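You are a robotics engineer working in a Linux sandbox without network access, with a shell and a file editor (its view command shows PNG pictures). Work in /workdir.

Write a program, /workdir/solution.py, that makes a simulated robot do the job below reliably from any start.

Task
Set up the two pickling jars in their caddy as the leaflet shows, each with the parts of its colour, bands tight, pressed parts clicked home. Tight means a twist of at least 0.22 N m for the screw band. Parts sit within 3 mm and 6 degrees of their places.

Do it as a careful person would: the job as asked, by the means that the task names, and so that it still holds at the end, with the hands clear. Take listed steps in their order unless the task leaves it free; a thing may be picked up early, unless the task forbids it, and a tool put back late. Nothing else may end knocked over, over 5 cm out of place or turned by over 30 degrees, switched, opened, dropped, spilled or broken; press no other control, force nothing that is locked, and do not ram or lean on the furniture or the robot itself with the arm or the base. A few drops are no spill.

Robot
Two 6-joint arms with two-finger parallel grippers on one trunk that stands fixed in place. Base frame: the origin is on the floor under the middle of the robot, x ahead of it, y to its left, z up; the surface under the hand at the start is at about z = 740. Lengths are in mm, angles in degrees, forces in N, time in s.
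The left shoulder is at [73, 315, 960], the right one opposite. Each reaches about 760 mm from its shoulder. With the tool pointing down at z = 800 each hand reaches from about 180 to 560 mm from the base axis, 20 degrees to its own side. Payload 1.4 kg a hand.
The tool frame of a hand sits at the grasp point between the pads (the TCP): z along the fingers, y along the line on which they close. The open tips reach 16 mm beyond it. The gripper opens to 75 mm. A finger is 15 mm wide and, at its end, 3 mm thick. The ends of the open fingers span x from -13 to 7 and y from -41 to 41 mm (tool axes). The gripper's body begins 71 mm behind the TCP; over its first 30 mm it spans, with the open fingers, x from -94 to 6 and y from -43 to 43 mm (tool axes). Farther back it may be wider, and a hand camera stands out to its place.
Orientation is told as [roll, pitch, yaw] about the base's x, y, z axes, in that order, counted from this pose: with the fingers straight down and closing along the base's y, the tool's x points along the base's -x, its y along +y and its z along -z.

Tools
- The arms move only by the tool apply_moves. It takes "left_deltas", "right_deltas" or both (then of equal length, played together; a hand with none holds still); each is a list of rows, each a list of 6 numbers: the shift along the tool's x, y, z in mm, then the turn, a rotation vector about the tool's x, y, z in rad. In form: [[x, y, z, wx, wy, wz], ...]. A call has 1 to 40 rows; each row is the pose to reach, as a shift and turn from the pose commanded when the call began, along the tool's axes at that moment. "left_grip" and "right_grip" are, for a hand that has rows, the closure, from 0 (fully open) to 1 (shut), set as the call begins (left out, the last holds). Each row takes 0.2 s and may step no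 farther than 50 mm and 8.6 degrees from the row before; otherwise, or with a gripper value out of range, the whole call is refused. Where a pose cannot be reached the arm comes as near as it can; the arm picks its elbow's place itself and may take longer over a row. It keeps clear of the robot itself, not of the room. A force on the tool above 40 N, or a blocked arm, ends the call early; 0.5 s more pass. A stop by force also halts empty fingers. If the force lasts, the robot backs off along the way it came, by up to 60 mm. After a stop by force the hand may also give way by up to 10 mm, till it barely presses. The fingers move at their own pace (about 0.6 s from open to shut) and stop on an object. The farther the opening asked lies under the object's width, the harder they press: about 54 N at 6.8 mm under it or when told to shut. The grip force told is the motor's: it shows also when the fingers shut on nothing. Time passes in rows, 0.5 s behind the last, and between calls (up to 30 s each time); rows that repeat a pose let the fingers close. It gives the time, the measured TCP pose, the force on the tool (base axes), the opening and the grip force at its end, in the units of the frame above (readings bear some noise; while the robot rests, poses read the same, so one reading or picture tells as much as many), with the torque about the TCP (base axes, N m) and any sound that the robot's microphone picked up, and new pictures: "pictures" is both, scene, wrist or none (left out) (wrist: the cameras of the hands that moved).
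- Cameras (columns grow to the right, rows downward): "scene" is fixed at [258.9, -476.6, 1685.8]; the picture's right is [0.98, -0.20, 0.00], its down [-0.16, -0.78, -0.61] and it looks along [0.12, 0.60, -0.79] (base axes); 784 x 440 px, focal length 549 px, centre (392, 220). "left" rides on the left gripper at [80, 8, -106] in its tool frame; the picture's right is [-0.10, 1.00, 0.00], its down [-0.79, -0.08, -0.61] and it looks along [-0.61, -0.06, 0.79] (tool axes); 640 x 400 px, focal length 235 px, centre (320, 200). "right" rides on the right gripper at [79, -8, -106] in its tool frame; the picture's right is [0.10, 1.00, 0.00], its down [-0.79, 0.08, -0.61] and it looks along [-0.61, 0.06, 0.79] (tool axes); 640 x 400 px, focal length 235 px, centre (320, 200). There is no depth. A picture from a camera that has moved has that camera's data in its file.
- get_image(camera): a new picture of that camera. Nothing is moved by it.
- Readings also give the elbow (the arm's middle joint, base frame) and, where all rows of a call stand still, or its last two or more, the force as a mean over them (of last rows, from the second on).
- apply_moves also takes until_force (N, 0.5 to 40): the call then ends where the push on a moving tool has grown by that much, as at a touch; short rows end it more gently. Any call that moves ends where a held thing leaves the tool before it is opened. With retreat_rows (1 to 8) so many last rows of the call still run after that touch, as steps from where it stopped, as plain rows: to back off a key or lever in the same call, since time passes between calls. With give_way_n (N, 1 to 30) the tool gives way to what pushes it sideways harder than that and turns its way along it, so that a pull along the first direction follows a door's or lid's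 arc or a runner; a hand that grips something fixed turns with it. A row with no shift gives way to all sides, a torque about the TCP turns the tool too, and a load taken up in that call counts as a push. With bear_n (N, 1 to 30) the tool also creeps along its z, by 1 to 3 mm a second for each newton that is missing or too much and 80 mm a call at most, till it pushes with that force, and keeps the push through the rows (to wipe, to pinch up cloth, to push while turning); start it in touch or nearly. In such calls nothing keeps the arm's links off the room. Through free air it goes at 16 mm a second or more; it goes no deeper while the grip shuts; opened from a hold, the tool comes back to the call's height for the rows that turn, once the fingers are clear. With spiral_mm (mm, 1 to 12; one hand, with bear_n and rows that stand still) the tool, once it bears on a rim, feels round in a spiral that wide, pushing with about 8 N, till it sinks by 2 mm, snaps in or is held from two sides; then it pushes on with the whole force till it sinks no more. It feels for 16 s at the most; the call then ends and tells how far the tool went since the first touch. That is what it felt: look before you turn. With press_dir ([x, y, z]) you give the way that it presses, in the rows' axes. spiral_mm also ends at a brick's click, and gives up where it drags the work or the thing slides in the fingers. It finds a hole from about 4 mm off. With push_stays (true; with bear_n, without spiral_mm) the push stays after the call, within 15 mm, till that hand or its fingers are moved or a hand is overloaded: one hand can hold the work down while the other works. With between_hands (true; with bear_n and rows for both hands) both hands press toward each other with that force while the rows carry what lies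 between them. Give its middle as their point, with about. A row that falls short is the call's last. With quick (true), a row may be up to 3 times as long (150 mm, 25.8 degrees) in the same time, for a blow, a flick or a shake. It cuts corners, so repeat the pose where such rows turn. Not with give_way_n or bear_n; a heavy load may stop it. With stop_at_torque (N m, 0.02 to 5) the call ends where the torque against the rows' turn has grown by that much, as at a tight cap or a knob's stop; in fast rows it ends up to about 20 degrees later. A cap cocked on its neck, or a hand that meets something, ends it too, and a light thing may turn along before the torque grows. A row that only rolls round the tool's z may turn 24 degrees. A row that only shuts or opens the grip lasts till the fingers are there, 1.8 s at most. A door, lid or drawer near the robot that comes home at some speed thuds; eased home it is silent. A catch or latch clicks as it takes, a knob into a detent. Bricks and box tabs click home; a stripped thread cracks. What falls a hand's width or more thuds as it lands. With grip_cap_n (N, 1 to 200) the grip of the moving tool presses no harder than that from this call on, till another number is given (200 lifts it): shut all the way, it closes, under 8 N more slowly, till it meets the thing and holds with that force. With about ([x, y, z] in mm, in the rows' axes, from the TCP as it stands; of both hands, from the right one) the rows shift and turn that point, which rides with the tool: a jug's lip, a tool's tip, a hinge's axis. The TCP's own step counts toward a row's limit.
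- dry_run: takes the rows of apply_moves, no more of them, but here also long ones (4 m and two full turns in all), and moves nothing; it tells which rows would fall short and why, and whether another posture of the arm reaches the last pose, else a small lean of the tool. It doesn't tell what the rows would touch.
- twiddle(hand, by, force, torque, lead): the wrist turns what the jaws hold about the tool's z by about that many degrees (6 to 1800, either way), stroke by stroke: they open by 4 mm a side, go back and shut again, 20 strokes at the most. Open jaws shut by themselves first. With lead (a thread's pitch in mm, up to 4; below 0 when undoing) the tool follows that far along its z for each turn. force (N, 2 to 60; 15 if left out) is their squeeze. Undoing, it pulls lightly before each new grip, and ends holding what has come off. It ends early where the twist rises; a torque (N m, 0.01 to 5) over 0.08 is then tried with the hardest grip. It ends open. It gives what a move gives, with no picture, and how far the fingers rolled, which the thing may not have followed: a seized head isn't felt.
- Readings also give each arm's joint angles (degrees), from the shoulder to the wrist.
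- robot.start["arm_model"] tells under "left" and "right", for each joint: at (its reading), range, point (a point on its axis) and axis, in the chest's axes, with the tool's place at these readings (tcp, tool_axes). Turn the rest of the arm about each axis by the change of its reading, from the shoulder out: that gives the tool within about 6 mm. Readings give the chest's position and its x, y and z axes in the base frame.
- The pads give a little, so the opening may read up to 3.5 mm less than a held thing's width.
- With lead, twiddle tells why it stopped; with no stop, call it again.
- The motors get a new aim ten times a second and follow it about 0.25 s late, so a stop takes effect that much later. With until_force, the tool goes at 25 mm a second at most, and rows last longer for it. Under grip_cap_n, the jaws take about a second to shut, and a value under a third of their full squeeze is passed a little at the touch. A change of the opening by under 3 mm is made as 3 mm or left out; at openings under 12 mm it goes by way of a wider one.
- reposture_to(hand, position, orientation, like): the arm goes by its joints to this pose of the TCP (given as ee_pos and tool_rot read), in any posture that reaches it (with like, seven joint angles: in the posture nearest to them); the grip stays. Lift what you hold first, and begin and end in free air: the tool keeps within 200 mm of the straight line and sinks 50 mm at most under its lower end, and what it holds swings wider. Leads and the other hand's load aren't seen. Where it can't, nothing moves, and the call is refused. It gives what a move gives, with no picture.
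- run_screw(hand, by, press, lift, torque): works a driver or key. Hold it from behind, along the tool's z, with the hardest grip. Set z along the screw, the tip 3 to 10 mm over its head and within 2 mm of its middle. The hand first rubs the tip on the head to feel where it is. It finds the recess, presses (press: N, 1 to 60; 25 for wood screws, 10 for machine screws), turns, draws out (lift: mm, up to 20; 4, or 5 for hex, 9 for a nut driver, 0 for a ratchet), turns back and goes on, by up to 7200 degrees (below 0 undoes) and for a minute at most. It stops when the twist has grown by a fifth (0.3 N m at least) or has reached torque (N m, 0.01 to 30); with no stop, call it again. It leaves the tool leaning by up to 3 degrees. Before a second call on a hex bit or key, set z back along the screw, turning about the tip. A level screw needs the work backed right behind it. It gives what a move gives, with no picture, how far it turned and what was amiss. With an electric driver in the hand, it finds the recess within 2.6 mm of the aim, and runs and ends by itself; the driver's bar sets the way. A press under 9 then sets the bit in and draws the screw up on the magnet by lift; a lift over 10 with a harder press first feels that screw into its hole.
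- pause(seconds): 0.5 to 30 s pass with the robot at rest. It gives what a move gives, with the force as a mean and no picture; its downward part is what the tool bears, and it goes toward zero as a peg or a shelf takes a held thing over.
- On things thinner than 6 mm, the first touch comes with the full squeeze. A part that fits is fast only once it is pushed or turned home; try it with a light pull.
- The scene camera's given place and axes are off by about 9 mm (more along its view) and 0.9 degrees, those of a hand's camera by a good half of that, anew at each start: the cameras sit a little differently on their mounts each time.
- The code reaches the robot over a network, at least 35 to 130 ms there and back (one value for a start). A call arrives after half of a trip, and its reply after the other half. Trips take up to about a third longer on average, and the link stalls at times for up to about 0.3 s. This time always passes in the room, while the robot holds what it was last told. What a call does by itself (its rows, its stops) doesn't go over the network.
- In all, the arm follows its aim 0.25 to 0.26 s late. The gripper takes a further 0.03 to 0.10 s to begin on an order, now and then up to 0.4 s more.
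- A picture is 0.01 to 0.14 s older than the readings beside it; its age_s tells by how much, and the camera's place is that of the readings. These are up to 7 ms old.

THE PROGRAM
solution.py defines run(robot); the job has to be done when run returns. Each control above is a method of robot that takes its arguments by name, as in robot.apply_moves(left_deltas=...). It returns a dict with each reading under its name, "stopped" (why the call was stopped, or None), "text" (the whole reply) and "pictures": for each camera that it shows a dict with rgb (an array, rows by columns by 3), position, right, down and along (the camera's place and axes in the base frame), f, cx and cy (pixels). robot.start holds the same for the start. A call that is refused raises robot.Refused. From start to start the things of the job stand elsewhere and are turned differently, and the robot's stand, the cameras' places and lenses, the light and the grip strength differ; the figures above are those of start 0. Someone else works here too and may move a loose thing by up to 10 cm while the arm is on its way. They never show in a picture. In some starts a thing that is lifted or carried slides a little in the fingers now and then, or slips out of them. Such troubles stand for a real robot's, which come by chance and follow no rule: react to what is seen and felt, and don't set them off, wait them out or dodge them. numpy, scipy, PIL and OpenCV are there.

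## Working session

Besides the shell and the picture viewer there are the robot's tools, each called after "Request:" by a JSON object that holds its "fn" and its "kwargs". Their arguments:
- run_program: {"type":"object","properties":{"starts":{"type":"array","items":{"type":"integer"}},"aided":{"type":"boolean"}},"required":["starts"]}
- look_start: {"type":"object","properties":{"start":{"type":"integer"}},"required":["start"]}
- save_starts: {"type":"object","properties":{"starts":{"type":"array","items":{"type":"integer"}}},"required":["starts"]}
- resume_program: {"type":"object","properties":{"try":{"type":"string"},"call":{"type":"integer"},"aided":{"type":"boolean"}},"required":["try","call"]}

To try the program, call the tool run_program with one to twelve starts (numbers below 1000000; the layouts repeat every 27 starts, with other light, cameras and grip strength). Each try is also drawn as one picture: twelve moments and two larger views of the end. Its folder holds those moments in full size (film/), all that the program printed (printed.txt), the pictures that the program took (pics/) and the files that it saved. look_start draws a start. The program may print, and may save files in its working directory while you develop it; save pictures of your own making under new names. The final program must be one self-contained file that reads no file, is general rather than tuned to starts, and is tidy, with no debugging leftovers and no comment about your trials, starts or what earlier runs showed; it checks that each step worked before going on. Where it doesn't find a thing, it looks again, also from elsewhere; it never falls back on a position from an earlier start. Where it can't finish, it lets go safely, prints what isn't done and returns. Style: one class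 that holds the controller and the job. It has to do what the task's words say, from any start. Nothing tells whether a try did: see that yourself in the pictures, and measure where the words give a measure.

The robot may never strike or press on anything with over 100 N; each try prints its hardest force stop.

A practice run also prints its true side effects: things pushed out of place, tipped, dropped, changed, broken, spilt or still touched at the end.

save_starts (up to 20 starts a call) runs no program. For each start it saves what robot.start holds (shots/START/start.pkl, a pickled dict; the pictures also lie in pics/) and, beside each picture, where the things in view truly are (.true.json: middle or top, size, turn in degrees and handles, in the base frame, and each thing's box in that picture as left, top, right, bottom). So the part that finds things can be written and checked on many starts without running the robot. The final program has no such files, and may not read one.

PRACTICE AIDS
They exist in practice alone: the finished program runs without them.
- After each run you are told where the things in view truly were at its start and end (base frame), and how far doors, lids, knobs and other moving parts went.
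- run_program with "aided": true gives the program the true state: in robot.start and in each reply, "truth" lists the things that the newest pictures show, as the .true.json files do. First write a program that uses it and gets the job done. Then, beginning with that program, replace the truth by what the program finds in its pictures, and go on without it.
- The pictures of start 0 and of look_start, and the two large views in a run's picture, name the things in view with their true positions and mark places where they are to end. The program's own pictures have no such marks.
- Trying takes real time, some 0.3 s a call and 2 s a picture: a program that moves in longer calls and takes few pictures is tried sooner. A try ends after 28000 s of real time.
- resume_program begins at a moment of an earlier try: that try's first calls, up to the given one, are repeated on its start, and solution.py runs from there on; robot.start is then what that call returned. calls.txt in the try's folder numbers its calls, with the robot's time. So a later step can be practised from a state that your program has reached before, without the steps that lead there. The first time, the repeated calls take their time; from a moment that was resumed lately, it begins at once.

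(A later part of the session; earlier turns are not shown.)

```bash
cd /workdir; cat src/i_job.py; cat dev/lab.py; cat dev/zoom.py; cat dev/ed.py
```

```text
    # ------------------------------------------------------------ the steps

    def peek(self, arm, x, y, z, yaw, pitch):
        """A picture from a pose that is given for the left arm and mirrored for the right one."""
        self.travel(arm, hand_pose((x, y * arm.outward, z), np.radians(yaw) * arm.outward, np.radians(pitch)))
        return self.snap(arm)

    def survey(self):
        """Looks over the table with both hands and builds the model."""
        views = []
        for arm in self.arms:
            self.park(arm)
            views.append(self.snap(arm))
        for shift in (0, 45):
            views += [self.peek(arm, x, y + shift, z + shift / 2, *rest) for arm in self.arms for x, y, z, *rest in INNER_VIEWS]
            self.map_table(views)
            self.return_to_present()
            for arm in self.arms[::-1]:
                end = (arm.outward * MAP[self.on_table(MAP) > 0][:, 1]).max() if len(self.table_edges) else 0
                views += [self.peek(arm, x, np.clip(end - 130, 300, y) - shift, *rest) for x, y, *rest in OUTER_VIEWS]
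            self.make_sense(views)
            self.return_to_present()
            if self.caddy.known:
                return self.seek(self.caddy)

    def search(self, thing, everywhere):
        """Looks for a missing thing where it was last, and then, if asked, all over the table."""
        cells = MAP[16:57:20, 10::22].reshape(-1, 3) + self.chance.uniform(-50, 50, 3) * [1, 1, 0]
        cells = sorted(cells[self.on_table(cells) > -40], key=lambda cell: -cell[1] * self.active.outward)
        last = [thing.local[:3, 3]] * 3 if thing.local[2, 3] else []
        eyes = []
        for point in last + cells * (everywhere or not last):
            if not thing.known:
                self.inspect(point, eyes, lambda eye: (eye[2] - TABLE) / 200)
        thing.sought = True

    def find_label(self, jar):
        """Looks at a jar's doubtful faces until it is clear which one bears the label."""
        def appeal(eye):
            way = apply(inverse(self.pose(jar)), eye[None])[0] - LABEL[2] * UP
            facing = spin(2, np.arange(4) * np.pi / 2) @ [0, -1, 0] @ way / length(way)
            return 3 * (ramp(facing, 0.25, 0.55) * ramp(jar.faces, -1.5, 0)).sum()

        eyes = []
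        while not self.face_label(jar) and len(eyes) < 6 and jar.known:
            self.inspect(self.pose(jar)[:3, 3] + LABEL[2] * UP, eyes, appeal)

    def identify(self, thing):
        """Finds out from two close pictures how a fallen part lies."""
        eyes = []
        views = [self.inspect(self.middle(thing), eyes) for _ in range(2)]
        poses = frame([*self.middle(thing)[:2], TABLE]) @ stances(thing.kind, True)
        scores = np.zeros(len(poses))
        for view in views:
            self.recall(view)
            for i, pose in enumerate(poses):
                self.put_on_table(thing, pose, 3, 8)
                A, rates = self.relative(view.arm.camera, thing)
                fitted = fit(view, thing.form, thing.shade, A, A, rates @ self.covariance @ rates.T,
                             lambda points, A: self.visible(view, thing, points, A))
                scores[i] += fitted.merit if fitted else 0
        self.put_on_table(thing, poses[scores.argmax()], 3, 8)
        thing.upset = abs(tilt(thing.local) - PARTS[thing.kind].tilts[0]) > 1
        for view in views:
            self.recall(view)
            self.observe(view, thing)
        self.return_to_present()

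    def seek(self, thing):
        """Makes sure of the places of the caddy and of a part, and looks briefly for whatever else is missing."""
        needed = [self.caddy] + ancestors(thing)
        for other in (self.caddy, thing):
            eyes = []
            for _ in range(3):
                if other.known and other.misses and other.parent not in self.arms:
                    self.confirm(self.inspect(self.middle(other), eyes), other)
        for lost in self.missing():
            if lost in needed or not lost.sought:
                self.search(lost, lost in needed)
        if thing.known and thing.upset and thing.parent is None:
            self.identify(thing)
        if thing.kind == "jar" and thing.parent not in self.arms:
            self.find_label(thing)
        if not thing.known or not self.caddy.known:
            self.suspect_fall(thing)
            raise DeadEnd("it can't be found")

    def advance(self, thing, away=False):
        """Takes a part one leg further on its way, and fastens it once it is in its seat."""
        part = PARTS[thing.kind]
        if thing.fast:
            return self.leave(thing.parent) if thing.parent in self.arms else self.pin(thing)
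        self.seek(thing)
        arm, seated = thing.parent, self.seated(thing)
        if arm not in self.arms:
            if seated and thing.kind not in FASTENED:
                return self.pin(thing)
            leg, rise = self.plan(thing, away), part.depth - part.rest + 15 if thing.parent else 35
            if not leg.reached and thing.parent is None:
                return self.drag(thing)
            if np.isinf(leg.cost):
                raise DeadEnd("there is no way to take it there")
            arm = leg.arm
            self.pick(arm, thing, leg.grasp)
            if not seated:
                self.lift(arm, rise)
        if not seated:
            if thing.kind == "jar":
                self.face_label(thing)
            leg = self.plan(thing, away or thing.snags > 1)
            if np.isinf(leg.cost):
                return self.put_back(arm)
            if leg.spot is not None:
                return self.set_down(arm, leg.spot, leg.tool)
            self.insert(arm, leg.tool)
        if thing.kind in FASTENED and not thing.fast and abs(lean(self.pose(arm))) < 63:
            (self.tighten if thing.kind == "band" else self.press)(arm)
        if thing.kind in FASTENED and not self.seated(thing):
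            raise Mishap("it doesn't go home")
        self.leave(arm)

    def recover(self):
        """After a mishap: finds out what the hand holds, leaves it if it stands firm, and takes the hand clear."""
        arm, thing = self.active, self.active.held
        arm.load = arm.load * bool(thing)
        self.relax(arm)
        if thing:
            thing.snags += 1
            self.grip(arm, 0, PARTS[thing.kind].squeeze)
            gone, T = arm.opening < thing.width - 9, self.offset(thing)
            if self.seated(thing) or gone and length(T[:2, 3]) < 15 and tilt(T) < 15:
                self.leave(arm)
            elif gone:
                self.lose(thing)
                self.let_go(arm, 10)
                if thing is self.tamper and length(thing.local[:2, 3] - self.holder.local[:2, 3]) < 20:
                    self.stand_tamper()
                    thing.misses = 1
        elif arm.shut:
            self.grip(arm, min(arm.opening + 10, OPEN))
        self.withdraw(arm)

    def persist(self, label, action, finished, attempts):
        """Repeats an action until it is finished, and recovers from each mishap on the way."""
        for arm in self.arms:
            arm.shunned = []
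        for _ in range(attempts):
            if finished():
                break
            try:
                action()
            except DeadEnd as mishap:
                print(f"{label}: {mishap}")
                break
            except (Mishap, self.robot.Refused) as mishap:
                print(f"{label}: {mishap}")
                self.active.shunned.append(self.active.goal)
                for _ in range(3):
                    with suppress(Mishap, self.robot.Refused):
                        self.recover()
                        break

    def put_away(self, thing):
        leg = self.plan(thing, away=True)
        if np.isinf(leg.cost) or thing.snags > 3:
            return self.put_back(thing.parent)
        self.set_down(thing.parent, leg.spot, leg.tool)

    def handle(self, thing, early=False):
        """Works on a part until it is home or, if early, until it lies within easy reach; ends with empty hands."""
        def finished():
            return not (thing.parent in self.arms or thing.known and self.barred(thing)) if early else thing.done

        self.persist(title(thing), lambda: self.advance(thing, early), finished, 6 if early else 16)
        self.persist(title(thing), lambda: self.put_away(thing), lambda: thing.parent not in self.arms, 4)

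    def steps(self):
        """The parts in the leaflet's order, step by step, those of the farther jar first."""
        pockets = {colour: apply(self.pose(self.caddy), np.array([[x, 0, 0]]))[0] for colour, x in POCKETS.items()}
        for kind in STACK:
            pair = [thing for thing in self.things if thing.kind == kind]
            if kind in PLAIN:
                pair.sort(key=lambda thing: thing.local[1, 3])
                for thing, colour in zip(pair, sorted(COLOURS, key=lambda colour: pockets[colour][1])):
                    thing.jar = colour
            yield sorted(pair, key=lambda thing: -pockets[thing.jar][0])
        yield [self.tamper]

    def work(self):
        self.persist("survey", self.survey, lambda: self.caddy.known, 3)
        steps = list(self.steps()) if self.caddy.known else []
        self.order = sum(steps, [])
        for thing in self.order[:1:-1]:
            self.handle(thing, early=True)
        for due in accumulate(steps):
            for thing in due * 2:
                if not any(arm.held for arm in self.arms):
                    self.handle(thing)
            if not all(thing.done for thing in due):
                break
        for arm in self.arms:
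            self.persist("withdrawing", lambda: self.park(arm), lambda: not arm.out, 4)
        left = [title(thing) for thing in self.things if thing.kind in PARTS and not thing.done]
        print("Not done: " + ", ".join(left) if left else "Both jars are set up.")


def run(robot):
    Pickler(robot).work()
"""Development wrapper: logs, keeps pictures with overlays, pickles the state for resume_program."""
import os
os.environ['OMP_NUM_THREADS']=os.environ['OPENBLAS_NUM_THREADS']='1'
import sys, pickle, time, traceback, zlib
sys.path.insert(0,'/workdir/dev')
from show import *
class Counter:
    def __init__(s,robot,n=0): s.r=robot; s.n=n; s.start=robot.start; s.Refused=robot.Refused; s.last=None; s.t=0
    def __getattr__(s,name):
        f=getattr(s.r,name)
        def g(**kw):
            s.n+=1; rep=f(**kw); s.last=rep; s.t=rep.get("t",s.t)
            extra=[l for l in rep['text'].split('\n') if not l.startswith(('t:','left_','right_','chest','left joints','right joints','stops so far'))]
            if extra and name!='get_image': log(f'   [{s.n}]',' | '.join(extra)[:300])
            return rep
        return g
def log(*a):
    with open('log.txt','a') as f: print(*a,file=f)
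def name(t): return f"{(t.jar or '')[:1]}.{t.kind}"
def off(c,t):
    T=c.offset(t); return f"{T[:3,3].round(1)} tilt {np.degrees(np.arccos(min(T[2,2],1))):.1f}"
def traced(fn):
    def g(s,*a,**k):
        n=s.robot.n; r=getattr(Pickler,fn)(s,*a,**k); arm=s.active
        if fn!='settle' or s.verbose>1: log(f'  {fn} [{n}-{s.robot.n}]',*[x for x in a if isinstance(x,(int,float))],'off '+off(s,arm.held) if arm.held and length(s.offset(arm.held)[:3,3])<70 else '','F',arm.force.round(1),'Mz',arm.moment[2],'w',arm.opening,*([r] if isinstance(r,(bool,np.bool_)) else []))
        return r
    return g
class Lab(Pickler):
    verbose=1; only_early=False
    def state(s):
        r=s.robot; s.robot=None; s.calls=r.n; F=[t.form for t in s.things]
        for t in s.things: t.form=None
        b=pickle.dumps(s); s.robot=r
        for t,f in zip(s.things,F): t.form=f
        return b
    def save(s,tag): open(f'state_{s.robot.n}.pkl','wb').write(s.state()); log(f'== {tag} at call {s.robot.n} t {s.robot.t} real {time.time()%1e5:.0f}')
    @staticmethod
    def thaw(b):
        s=pickle.loads(b)
        for t in s.things: t.form=SHAPES[t.kind]
        for a in s.arms: a.fingers.form=SHAPES['fingers']
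        if not hasattr(s,"chance"): s.chance=np.random.default_rng(0)
        if not hasattr(s,"order"): s.order=[]
        for t in s.things:
            for k,v in dict(threaded=False,clearest=0,upset=False,snags=0,righting=False,width=PARTS[t.kind].width if t.kind in PARTS else 0).items(): t.__dict__.setdefault(k,v)
        for a in s.arms:
            a.geometry.limits[2,0]=np.radians(-71)
            for k,v in dict(taken_at=None,shut=False,goal=np.zeros(6),shunned=[],astray=False).items(): a.__dict__.setdefault(k,v)
        return s
    @staticmethod
    def load(run,n,robot):
        s=Lab.thaw(open(glob.glob(f'/workdir/runs/{run}/state_{n}.pkl')[0],'rb').read()); s.robot=Counter(robot,s.calls); return s
    def new_view(s,arm,picture):
        if s.robot is not None and hasattr(s.robot,'n'):
            pic=dict(picture); pic['rgb']=cv2.imencode('.png',pic['rgb'])[1]
            pickle.dump((zlib.compress(s.state(),1),arm.side,pic),open(f'look_{s.robot.n}.pkl','wb'))
        return super().new_view(arm,picture)
    def look(s,arm):
        was=[t.known for t in s.things]; v=super().look(arm); n=s.robot.n
        tcp=s.pose(arm)[:3,3]; near=[t for t in s.things if t.seen is False or t.seen and length(apply(s.pose(t),t.form.middle[None])[0]-tcp)<90]
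        log(f'   look {n}:',*[f"{name(t)}{'' if t.seen else '!'}({t.fitted.count},{t.fitted.coloured:.2f},{t.fitted.support:.2f})" for t in near if t.fitted], *(['off',off(s,arm.held)] if arm.held and length(s.offset(arm.held)[:3,3])<70 else []),
            *[f"{'FOUND' if t.known else 'LOST'} {name(t)} {s.pose(t)[:3,3].round()}" for t,w in zip(s.things,was) if t.known!=w])
        return v
    def glide(s,arm,goal,*a,**k):
        rep=super().glide(arm,goal,*a,**k); T=s.pose(arm)
        if s.verbose>1: log(f'    glide {s.robot.n} miss',T[:3,3]-goal[:3,3],np.degrees(length(pose_to_step(inverse(T)@goal)[3:])).round(1),'F',arm.force)
        return rep
    def plan(s,thing,away=False):
        t=time.process_time(); leg=super().plan(thing,away); T=s.pose(thing)@leg.grasp
        f=lambda T:f"{T[:3,3].round()} yaw {np.degrees(heading(T[:3,1]))-90:.0f} lean {np.degrees(np.arctan2(T[2,0],-T[2,2])):.0f}"
        if not getattr(s,'quiet',0): log(f' plan {name(thing)} {leg.arm.side} cost {leg.cost:.1f} {f(T) if not leg.arm.held else "held"} -> {"RELAY" if leg.spot is not None else "seat"} {f(leg.tool)} ({time.process_time()-t:.1f}s)')
        return leg
    def plan_drag(s,thing):
        b=super().plan_drag(thing)
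        if np.isfinite(b.cost): T=s.pose(thing)@b.touch; log(' drag',name(thing),s.middle(thing).round(),b.arm.side,b.cost.round(1),b.shift.round(),'z',T[:3,2],'x',T[:3,0])
        return b
    def survey(s):
        if s.caddy.known: return
        super().survey(); log('survey missing',[name(t) for t in s.missing()],'table',s.table_edges[:,2],*[f'{name(t)}{s.pose(t)[:2,3].round()}' for t in s.things],[t.faces.round(1) for t in s.things[:2]])
    def handle(s,thing,early=False):
        if not (early and any(t.done for t in s.things)) and (early or not s.only_early): super().handle(thing,early)
    def barred(s,thing):
        q=getattr(s,'quiet',0); s.quiet=True; r=super().barred(thing); s.quiet=q
        if r: log('BARRED',name(thing))
        return r
    def identify(s,thing):
        super().identify(thing); log(f'IDENTIFIED [{s.robot.n}]',name(thing),s.middle(thing).round(),'tilt',tilt(thing.local).round(),'yaw',np.degrees(heading(thing.local[:3,2])).round())
    def steps(s):
        if s.order: return [s.order[i:i+2] for i in range(0,len(s.order),2)]
        return super().steps()
    def advance(s,thing,away=False):
        s.save(name(thing))
        try: return super().advance(thing,away)
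        except Mishap as e: log(f'MISHAP [{s.robot.n}] {name(thing)}: {e}',[f.name for f in traceback.extract_tb(e.__traceback__)][2:]); raise
    def pin(s,thing): log(f' DONE {name(thing)} {off(s,thing)}',thing.faces.round(1) if thing.kind=='jar' else ''); super().pin(thing)
    def inspect(s,point,*a): log('  inspect',point.round()); return super().inspect(point,*a)
    def get(s,kind,jar=None): return next(t for t in s.things if t.kind==kind and t.jar==jar)
    def work(s):
        super().work(); s.save('end'); log('cpu',time.process_time())
    for fn in ('bear','press','tight','tighten','leave','close_on','insert','set_down','recover',"settle","drag","grip_anew","put_back"): locals()[fn]=traced(fn)
def replay(run,n):
    b,side,pic=pickle.load(open(glob.glob(f'/workdir/runs/{run}/look_{n}.pkl')[0],'rb')); c=Lab.thaw(zlib.decompress(b)); pic['rgb']=cv2.imdecode(pic['rgb'],1)
    arm=c.arms[SIDES.index(side)]; v=c.new_view(arm,pic); return c,arm,v
# zoom.py NAME size RUN:N ... : raw and overlaid close-ups round a thing
from lab import *
ims=[];raw=[]; nm=sys.argv[1]; half=float(sys.argv[2]); W=int(os.environ.get('W',380))
for a in sys.argv[3:]:
    if ':' in a: run,n=a.split(':')
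    else: n=a
    c,arm,v=replay(run,n)
    if not os.environ.get('PRE'): c.observe_all(v)
    t=next(t for t in c.things if name(t)==nm); cam=c.recall(v); P=apply(inverse(cam),c.middle(t)[None]); uv=project(v,P)[0]; r=half*v.f/P[0,2]; k=W/2/r
    M=np.array([[-k,0,W/2+k*uv[0]],[0,-k,W/2+k*uv[1]]]); im=cv2.warpAffine((255*(v.rgb/255.)**.75).astype(np.uint8),M,(W,W),flags=cv2.INTER_CUBIC); ov=im.copy()
    for o in c.things:
        if o.known:
            A=inverse(cam)@c.pose(o); X,_=edges(v,o.form,A); X=X[c.visible(v,o,X,A)]
            for p in project(v,apply(A,X))@M[:,:2].T+M[:,2]: cv2.circle(ov,tuple(np.rint(p).astype(int).tolist()),1,((0,255,0) if o.seen is not False else (255,0,0)) if o is t else (0,200,255),-1)
    cv2.putText(im,f'{run[-2:]}:{n}',(5,20),0,.6,(255,255,0),2); raw.append(im); ims.append(ov)
n=max(1,min(len(ims),1920//W)); rows=[]
for i in range(0,len(ims),n):
    pad=[ims[0]*0]*(n-len(ims[i:i+n])); rows+=raw[i:i+n]+pad+([] if os.environ.get('RAW') else ims[i:i+n]+pad)
sheet(rows,n)
def sub(f,a,b,n=1):
    s=open(f'/workdir/src/{f}.py').read(); assert s.count(a)>=1,(f,a); assert n==0 or s.count(a)==n,(f,a,s.count(a)); open(f'/workdir/src/{f}.py','w').write(s.replace(a,b))
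def between(f,a,b,new):
    s=open(f'/workdir/src/{f}.py').read(); i=s.index(a); j=s.index(b,i+1) if b else len(s); open(f'/workdir/src/{f}.py','w').write(s[:i]+new+s[j:])
```

```bash
cd /workdir/dev; grep -n "bell" ../runs/043_start109/log.txt | grep -v "^.*look" | head -60; ls ../runs/043_start109 | head -5
```

```text
1:survey missing [] table [ 620. -260.  730.  990.] p.jar[526. 127.] o.jar[621.  29.] p.weight[ 583. -265.] o.weight[470. 233.] p.lid[500. 443.] o.lid[ 343. -237.] p.band[311. 266.] o.band[351. -35.] p.grommet[366. 140.] o.grommet[ 644. -366.] p.airlock[712. 190.] o.airlock[ 439. -444.] p.bell[485. 293.] o.bell[ 463. -350.] p.cap[473. 352.] o.cap[ 396. -347.] .caddy[497. -58.] .tamper[ 337. -119.] .holder[ 337. -119.] .block[ 560. -356.] .block[565. 249.] [array([-2.1,  0. , -4. ,  4. ]), array([ 0.,  0.,  4., -4.])]
604:== p.bell at call 680 t 1175.2 real 50635
605: plan p.bell left cost 3.2 [479. 292. 781.] yaw 0 lean -25 -> seat [493.  12. 928.] yaw -34 lean -25 (0.1s)
616: plan p.bell left cost 2.4 held -> seat [492.  12. 926.] yaw -34 lean -25 (0.0s)
618:MISHAP [693] p.bell: stopped in row 12 (left hand): the held thing left the tool; the commanded pose is now the measured one ['g', 'insert', 'travel', 'follow', 'send']
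620:== p.bell at call 699 t 1205.9 real 50658
627:IDENTIFIED [706] p.bell [394. 235. 751.] tilt 90.0 yaw -20.0
628: plan p.bell left cost 11.8 [410. 229. 760.] yaw -20 lean 10 -> RELAY [381.  39. 778.] yaw -32 lean -49 (6.2s)
638: plan p.bell left cost 10.9 held -> RELAY [382.  39. 778.] yaw -32 lean -48 (0.9s)
647:== p.bell at call 725 t 1267.5 real 50713
654:IDENTIFIED [732] p.bell [387.  35. 751.] tilt 90.0 yaw -33.0
655: plan p.bell left cost 20.6 [397.  29. 758.] yaw -33 lean -35 -> RELAY [391.  33. 758.] yaw -32 lean -35 (7.1s)
665: plan p.bell left cost 20.3 held -> RELAY [391.  34. 758.] yaw -33 lean -35 (0.6s)
674:== p.bell at call 751 t 1327.6 real 50765
681:IDENTIFIED [758] p.bell [380.  42. 751.] tilt 90.0 yaw -31.0
682: plan p.bell left cost 20.4 [391.  35. 758.] yaw -31 lean -30 -> RELAY [391.  33. 758.] yaw -32 lean -30 (7.0s)
692: plan p.bell left cost 20.2 held -> RELAY [391.  33. 758.] yaw -33 lean -30 (0.6s)
701:== p.bell at call 777 t 1385.0 real 50816
708:IDENTIFIED [784] p.bell [378.  40. 751.] tilt 90.0 yaw -30.0
709: plan p.bell left cost 20.4 [389.  34. 758.] yaw -30 lean -30 -> RELAY [391.  33. 758.] yaw -32 lean -30 (7.6s)
719: plan p.bell left cost 20.2 held -> RELAY [391.  33. 758.] yaw -33 lean -30 (0.7s)
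728:== p.bell at call 803 t 1442.7 real 50871
735:IDENTIFIED [810] p.bell [378.  41. 751.] tilt 90.0 yaw -29.0
736: plan p.bell left cost 20.4 [390.  34. 759.] yaw -29 lean -25 -> RELAY [392.  53. 759.] yaw -32 lean -25 (7.2s)
746: plan p.bell left cost 20.1 held -> RELAY [391.  53. 758.] yaw -32 lean -25 (0.7s)
755:== p.bell at call 829 t 1500.5 real 50927
762:IDENTIFIED [836] p.bell [378.  62. 751.] tilt 90.0 yaw -31.0
763: plan p.bell left cost 20.1 [390.  55. 759.] yaw -31 lean -20 -> RELAY [394. 220. 759.] yaw -2 lean -20 (7.3s)
775: plan p.bell left cost 20.0 held -> RELAY [393. 220. 759.] yaw -2 lean -19 (0.7s)
784:== p.bell at call 857 t 1562.4 real 50990
791:IDENTIFIED [864] p.bell [379. 221. 751.] tilt 90.0 yaw -1.0
792: plan p.bell left cost 11.5 [397. 221. 760.] yaw -1 lean 10 -> RELAY [381.  59. 778.] yaw -32 lean -49 (6.1s)
803: plan p.bell left cost 10.9 held -> RELAY [382.  59. 780.] yaw -32 lean -49 (0.9s)
812:== p.bell at call 884 t 1624.2 real 51048
819:IDENTIFIED [891] p.bell [386.  53. 751.] tilt 90.0 yaw -35.0
820: plan p.bell left cost 20.4 [396.  45. 758.] yaw -35 lean -30 -> RELAY [391.  53. 758.] yaw -32 lean -30 (7.2s)
835: plan p.bell left cost 20.2 held -> RELAY [393.  52. 758.] yaw -31 lean -31 (0.6s)
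844:== p.bell at call 915 t 1687.9 real 51108
851:IDENTIFIED [922] p.bell [379.  62. 751.] tilt 90.0 yaw -32.0
852: plan p.bell left cost 20.2 [390.  54. 759.] yaw -32 lean -25 -> RELAY [392.  53. 759.] yaw -32 lean -25 (6.9s)
864: plan p.bell left cost 20.1 held -> RELAY [392.  53. 759.] yaw -32 lean -25 (0.6s)
873:== p.bell at call 943 t 1747.7 real 51165
880:IDENTIFIED [950] p.bell [379.  62. 751.] tilt 90.0 yaw 149.0
881: plan p.bell right cost 9.3 [358.  75. 759.] yaw -211 lean 40 -> RELAY [376. 214. 779.] yaw 58 lean -50 (6.8s)
896: plan p.bell right cost 5.9 held -> RELAY [375. 212. 779.] yaw 58 lean -51 (1.3s)
908:== p.bell at call 979 t 1833.5 real 51242
909: plan p.bell left cost 3.6 [375. 222. 781.] yaw -2 lean -30 -> seat [492.  11. 927.] yaw -34 lean -30 (0.1s)
920: plan p.bell left cost 2.9 held -> seat [492.   8. 926.] yaw -19 lean -30 (0.0s)
999:MISHAP [1061] p.bell: it doesn't go in ['g', 'insert']
1002:== p.bell at call 1065 t 1943.7 real 51401
1003: plan p.bell left cost 3.6 held -> seat [492.  14. 926.] yaw -49 lean -31 (0.0s)
1077:MISHAP [1132] p.bell: it doesn't go in ['g', 'insert']
1080:== p.bell at call 1136 t 2023.3 real 51548
1081: plan p.bell left cost 8.9 held -> RELAY [374. 162. 778.] yaw -17 lean -39 (2.3s)
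1092:== p.bell at call 1147 t 2045.6 real 51578
1093: plan p.bell right cost 2.7 [377. 158. 781.] yaw 58 lean -25 -> seat [497.   1. 927.] yaw 40 lean -25 (0.1s)
1108: plan p.bell right cost 2.2 held -> seat [488.   3. 923.] yaw 41 lean -23 (0.0s)
1242:MISHAP [1283] p.bell: it doesn't go in ['g', 'insert']
1245:== p.bell at call 1287 t 2206.6 real 51882
1246: plan p.bell right cost 15.5 held -> seat [488.   0. 915.] yaw 41 lean -57 (1.9s)
calls.txt
film
film.png
log.txt
look_10.pkl
```

```bash
cd /workdir/dev; RAW=1 W=270 python zoom.py p.bell 32 043_start109:703 706 709 711 716 718 729 732 735 737 947 950 955 957 967 969 979 984 987 992 1002 2>&1 | tail -3
```

```text
(no output)
```

View /workdir/v/a.png

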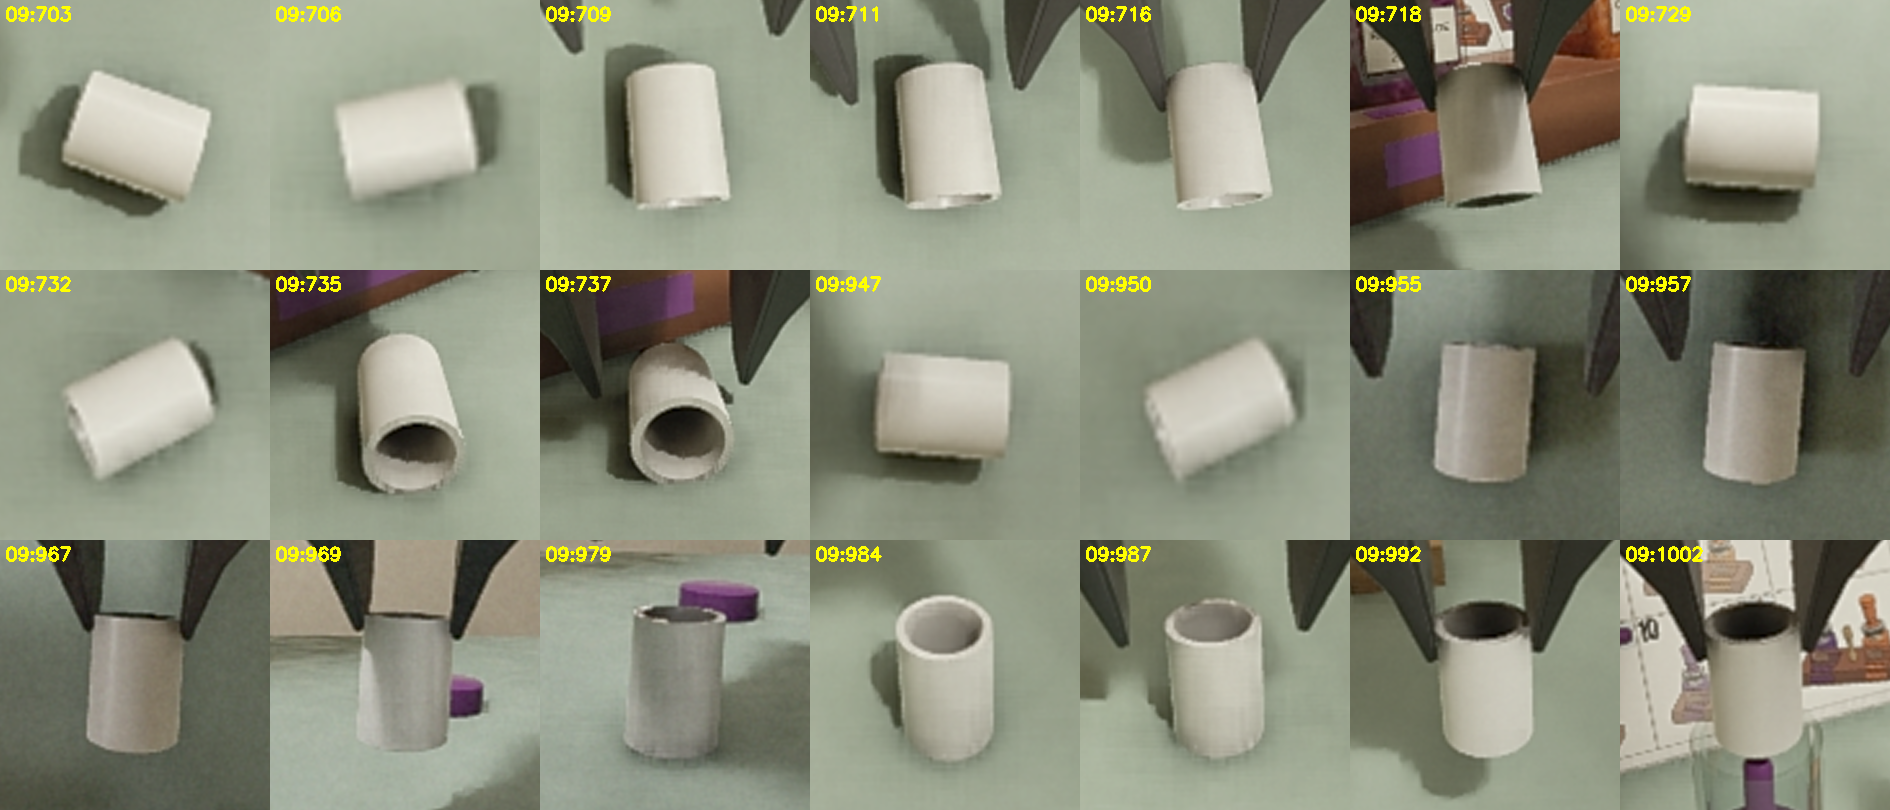

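```bash
cd /workdir/runs; for r in 043_* 041_*; do echo "== $r"; grep -E "DONE ..bell" $r/log.txt; done; ls 043_start104 | grep -v -E "^(look|state)_"; cat 043_start104/printed.txt
```

```text
== 043_start103
 DONE p.bell [ 0.  -0.3  0.6] tilt 0.2 
 DONE o.bell [-0.2  0.6  0.5] tilt 0.1 
== 043_start104
 DONE o.bell [ 0.8 -0.5  0.1] tilt 0.5 
 DONE p.bell [ 0.3  0.2 -0.7] tilt 0.4 
== 043_start105
 DONE p.bell [-0.4 -0.3  0.1] tilt 0.2 
 DONE o.bell [-0.7  0.1  0.6] tilt 0.2 
== 043_start106
 DONE p.bell [0.2 0.  0.9] tilt 0.3 
 DONE o.bell [-0.4  0.7  0.6] tilt 0.1 
== 043_start107
 DONE p.bell [ 0.1  0.7 -0.1] tilt 0.5 
== 043_start108
 DONE p.bell [-0.3 -0.4 -0.3] tilt 0.4 
 DONE o.bell [-0.  -0.8 -1. ] tilt 0.5 
== 043_start109
 DONE o.bell [ 0.7  0.6 -0.3] tilt 0.3 
== 043_start110
 DONE p.bell [-0.3 -1.2 -0.3] tilt 0.2 
 DONE o.bell [ 0.6  0.  -0.5] tilt 0.4 
== 043_start111
 DONE o.bell [-0.6  0.1 -0.3] tilt 0.4 
 DONE p.bell [ 1.   0.6 -0.4] tilt 0.6 
== 043_start112
 DONE o.bell [1.1 0.7 0.2] tilt 0.1 
 DONE p.bell [-0.5  0.4 -0.4] tilt 0.4 
== 043_start118
== 043_start126
 DONE p.bell [-2.  -1.3 -0.4] tilt 1.3 
== 041_start100
 DONE p.bell [ 0.3  0.  -0.4] tilt 0.3 
 DONE o.bell [ 0.1 -0.2 -0.1] tilt 0.4 
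== 041_start101
 DONE o.bell [0.  0.6 0.7] tilt 0.2 
 DONE p.bell [0.3 0.6 0.2] tilt 0.2 
== 041_start102
 DONE p.bell [-0.7  0.3 -0.9] tilt 0.3 
 DONE o.bell [-0.8  0.2 -0.6] tilt 0.2 
== 041_start91
== 041_start92
 DONE o.bell [-0.1  0.3 -0.1] tilt 0.2 
 DONE p.bell [ 0.  -0.4 -0.2] tilt 0.2 
== 041_start93
 DONE o.bell [ 0.2 -0.3 -0.3] tilt 0.2 
 DONE p.bell [ 1.4 -0.5 -0.7] tilt 0.3 
== 041_start94
 DONE p.bell [-0.3 -0.3  0. ] tilt 0.2 
 DONE o.bell [0.5 0.8 0.2] tilt 0.3 
== 041_start95
 DONE o.bell [-0.5  0.3 -0.4] tilt 0.3 
 DONE p.bell [-0.1  0.2  1. ] tilt 0.2 
== 041_start96
 DONE p.bell [ 0.5 -0.5  1. ] tilt 0.3 
 DONE o.bell [ 0.1  0.5 -0. ] tilt 0.4 
== 041_start97
 DONE o.bell [0.3 1.3 0.4] tilt 0.5 
 DONE p.bell [ 0.1 -0.4 -0.5] tilt 0.3 
== 041_start98
 DONE p.bell [ 0.8  0.3 -0.1] tilt 0.4 
 DONE o.bell [-0.5 -0.2  1.2] tilt 0.4 
== 041_start99
calls.txt
film
film.png
log.txt
pics
printed.txt
solution.py
orange lid: things stand otherwise than planned
purple cap: stopped in row 13 (left hand): the arm was blocked; the commanded pose is now the measured one
purple cap: stopped in row 9 (right hand): the arm was blocked; the commanded pose is now the measured one
Both jars are set up.
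```

```bash
cd /workdir/runs; awk '/== ..bell/{p=1} /== ..cap/{p=0} p' 043_start104/log.txt | cut -c1-230 | head -90
```

```text
== o.bell at call 608 t 968.2 real 50476
 plan o.bell right cost 1.8 [ 361. -227.  781.] yaw 60 lean -25 -> seat [ 540. -184.  927.] yaw 20 lean -25 (0.1s)
   look 611: o.bell(70,1.00,0.80) .tamper(118,0.86,0.67) .holder(122,0.98,0.92)
  settle [611-611] 3 10  F [ 1.5  0.8 -0.9] Mz -0.03 w 37.8
    glide 612 miss [-0.39  0.3   0.42] 0.4 F [-0.3  0.   0.8]
   look 613: o.bell(83,0.97,0.71) .tamper(96,0.87,0.68) .holder(132,0.98,0.89)
    glide 614 miss [-1.61  0.23 -0.32] 0.2 F [ 1.4  0.  -0.9]
    glide 615 miss [-1.31 -0.6  -0.75] 0.1 F [0.  1.2 0.7]
    glide 616 miss [-1.26 -0.49 -0.89] 0.5 F [-1.5 -0.2 -0.2]
    glide 617 miss [-0.05 -0.44 -0.45] 0.2 F [-1.4 -0.1  0.3]
  settle [613-617] 1.0 0.9 6  F [-1.4 -0.1  0.3] Mz 0.0 w 37.8
  close_on [613-619]  F [-0.3 -0.2 -0. ] Mz -0.01 w 20.7
    glide 620 miss [-1.09 -0.58 -1.11] 0.4 F [ 0.9 -0.2 -0.8]
   look 621: o.bell(83,0.64,0.74) .tamper(142,0.84,0.67)
 plan o.bell right cost 0.6 held -> seat [ 540. -184.  927.] yaw 21 lean -25 (0.0s)
   look 623: o.bell(83,1.00,0.65) off [ 0.9 -0.5 53.9] tilt 0.4
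    glide 624 miss [-1.19  0.21 -6.63] 1.1 F [3.5 0.6 0.4]
    glide 625 miss [-0.66  0.21 -3.88] 0.6 F [ 3.  -0.1  0.6]
  settle [623-625] 2 4 off [-1.   0.5 39.1] tilt 0.6 F [ 3.  -0.1  0.6] Mz -0.01 w 20.7
    glide 626 miss [-0.68 -0.06 -1.73] 0.5 F [-0.2  1.1 -0.6]
    glide 627 miss [-0.93  0.15 -1.61] 0.2 F [ 1.1  0.  -1. ]
    glide 628 miss [-0.36  0.24  3.45] 0.2 F [-1.4 -0.3 -0.8]
    glide 629 miss [0.51 0.24 3.35] 0.4 F [0.2 0.5 0.6]
  settle [625-629] 0.7 1.5 off [ 0.9 -0.  40.9] tilt 0.4 F [0.2 0.5 0.6] Mz -0.02 w 20.7
   look 630: o.airlock(166,0.78,0.71) o.bell(83,0.99,0.60) off [ 1.6  0.4 41. ] tilt 0.4
    glide 631 miss [-0.25  0.52 -0.18] 0.1 F [0.9 0.2 0.7]
  settle [630-631] 0.7 1.5 off [-0.1  0.5 37.3] tilt 0.1 F [0.9 0.2 0.7] Mz -0.01 w 20.7
   look 632: o.airlock(161,0.76,0.76) o.bell(83,0.99,0.64) off [-0.3  0.7 37. ] tilt 0.3
    glide 633 miss [-0.57  0.31  0.23] 0.6 F [1.1 0.  1.6]
    glide 634 miss [-0.71  0.66 -1.77] 0.5 F [1.2 0.6 0.5]
    glide 635 miss [-0.51 -0.01  0.59] 0.4 F [1.4 0.9 1. ]
    glide 636 miss [-1.85 -0.84 -0.78] 0.3 F [2.  0.1 1.2]
    glide 637 miss [ 1.06 -0.23  3.34] 0.5 F [ 1.5  0.5 -0.3]
    glide 638 miss [1.16 0.04 2.76] 0.5 F [-0.4 -0.5 -0.3]
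    glide 639 miss [ 0.31 -0.14  0.77] 0.2 F [-1.6  0.9 -0.8]
  settle [635-639] 0.7 1.5 off [ 1.2 -0.3 14.7] tilt 0.2 F [-1.6  0.9 -0.8] Mz 0.01 w 20.7
   look 640: o.lid(29,1.00,0.64) o.airlock(129,0.77,0.86) o.bell(83,0.98,0.66) off [ 1.6 -0.4 14.9] tilt 0.2
    glide 641 miss [ 0.11 -0.3   0.31] 0.1 F [-0.9  0.2 -0.4]
  settle [640-641] 0.7 1.5 off [ 0.8 -0.3 14.3] tilt 0.1 F [-0.9  0.2 -0.4] Mz -0.04 w 20.7
   look 642: o.lid(29,1.00,0.54) o.airlock(128,0.76,0.86) o.bell(83,0.97,0.69) off [ 1.  -0.3 14.3] tilt 0.0
  insert [621-642] off [ 1.  -0.3 14.3] tilt 0.0 F [-0.9  0.2 -0.4] Mz -0.04 w 20.7
    glide 645 miss [-0.91 -0.21 -1.29] 0.2 F [-1.9 -0.5 -0.6]
   look 646: o.airlock(127,0.68,0.90) o.bell(77,1.00,0.74)
  leave [642-646]  F [-1.9 -0.5 -0.6] Mz -0.01 w 31.6
== o.bell at call 646 t 1013.7 real 50522
 DONE o.bell [ 0.8 -0.5  0.1] tilt 0.5 
== p.bell at call 646 t 1013.7 real 50522
 plan p.bell right cost 3.4 [344.  23. 781.] yaw 45 lean -30 -> seat [528. -51. 927.] yaw 32 lean -30 (0.1s)
   look 649: p.lid!(24,0.90,0.35) p.bell(70,1.00,0.78)
  settle [649-649] 3 10  F [-0.5 -1.2  0.9] Mz 0.02 w 37.4
    glide 650 miss [-0.21  0.46  1.14] 0.2 F [ 0.7 -0.2 -0.3]
   look 651: p.bell(83,1.00,0.73)
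    glide 652 miss [-1.07 -0.36  0.23] 0.4 F [ 0.  -1.   1.1]
    glide 653 miss [-1.24 -0.72 -0.21] 0.3 F [-0.5  0.3  0.2]
    glide 654 miss [-0.1  -0.69 -0.55] 0.3 F [1.3 0.2 0.3]
  settle [651-654] 1.0 0.9 6  F [1.3 0.2 0.3] Mz 0.03 w 37.4
  close_on [651-656]  F [-0.3 -0.1  1.2] Mz 0.02 w 21.1
    glide 657 miss [-0.31 -0.37 -4.01] 0.5 F [-0.4 -0.2 -1.1]
   look 658: p.lid!(25,0.88,0.28) p.bell(83,0.86,0.74)
 plan p.bell right cost 2.8 held -> seat [528. -51. 925.] yaw 32 lean -30 (0.0s)
   look 660: p.lid!(24,1.00,0.32) p.airlock(171,0.76,0.74) p.bell(83,0.95,0.74) off [ 0.7  1.5 53.9] tilt 0.2
    glide 661 miss [-1.08  0.49 -6.45] 1.0 F [-0.7 -0.7  0.6]
    glide 662 miss [ 0.26 -0.34 -5.17] 0.6 F [2.1 0.9 0. ]
    glide 663 miss [ 0.14 -0.41 -4.24] 0.5 F [ 1.1  1.  -0.2]
    glide 664 miss [-0.1  -0.61 -3.65] 0.3 F [ 0.8 -0.4 -0.6]
  settle [660-664] 2 4 off [-0.6 -0.4 39.3] tilt 0.3 F [ 0.8 -0.4 -0.6] Mz 0.0 w 21.1
    glide 665 miss [-0.41 -0.43 -2.16] 0.3 F [-1.5 -0.4 -0.8]
    glide 666 miss [ 0.55 -0.13  2.24] 0.4 F [3.2 1.5 1.2]
    glide 667 miss [-0.07 -0.24  1.6 ] 0.2 F [-0.8  0.4 -0.8]
    glide 668 miss [-0.37 -0.56  2.73] 0.1 F [-0.4 -0.2  0.3]
  settle [664-668] 0.7 1.5 off [-0.6 -0.3 40.2] tilt 0.1 F [-0.4 -0.2  0.3] Mz 0.02 w 21.1
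   look 669: p.airlock(162,0.78,0.70) p.bell(83,0.95,0.70) off [-0.3 -0.4 40.2] tilt 0.1
    glide 670 miss [-0.08 -0.63 -1.22] 0.5 F [-1.2 -1.1  0. ]
    glide 671 miss [-0.03 -0.49 -2.13] 0.6 F [2.6 1.2 0.7]
    glide 672 miss [-0.96 -0.96 -2.54] 0.6 F [1.5 1.2 0.3]
    glide 673 miss [-0.36 -0.58 -2.4 ] 0.3 F [ 0.4 -0.2  0.3]
    glide 674 miss [-0.28 -0.4  -1.62] 0.1 F [ 0.  -0.2 -0.9]
    glide 675 miss [-0.43 -0.3   1.75] 0.1 F [-0.6 -0.7 -0.2]
  settle [671-675] 0.7 1.5 off [ 0.3  0.  17.4] tilt 0.0 F [-0.6 -0.7 -0.2] Mz -0.01 w 21.1
   look 676: p.lid(30,1.00,0.43) p.grommet(12,1.00,0.58) p.airlock(135,0.75,0.76) p.bell(83,0.95,0.67) off [ 0.4  0.1 17.2] tilt 0.1
  insert [658-676] off [ 0.4  0.1 17.2] tilt 0.1 F [-0.6 -0.7 -0.2] Mz -0.01 w 21.1
    glide 679 miss [-0.06  0.07  4.96] 0.4 F [-1.8 -0.8 -0.2]
   look 680: p.airlock(117,0.56,0.83) p.bell(70,0.99,0.79)
  leave [676-680]  F [-1.8 -0.8 -0.2] Mz 0.0 w 32.0
== p.bell at call 680 t 1054.4 real 50564
 DONE p.bell [ 0.3  0.2 -0.7] tilt 0.4 
```

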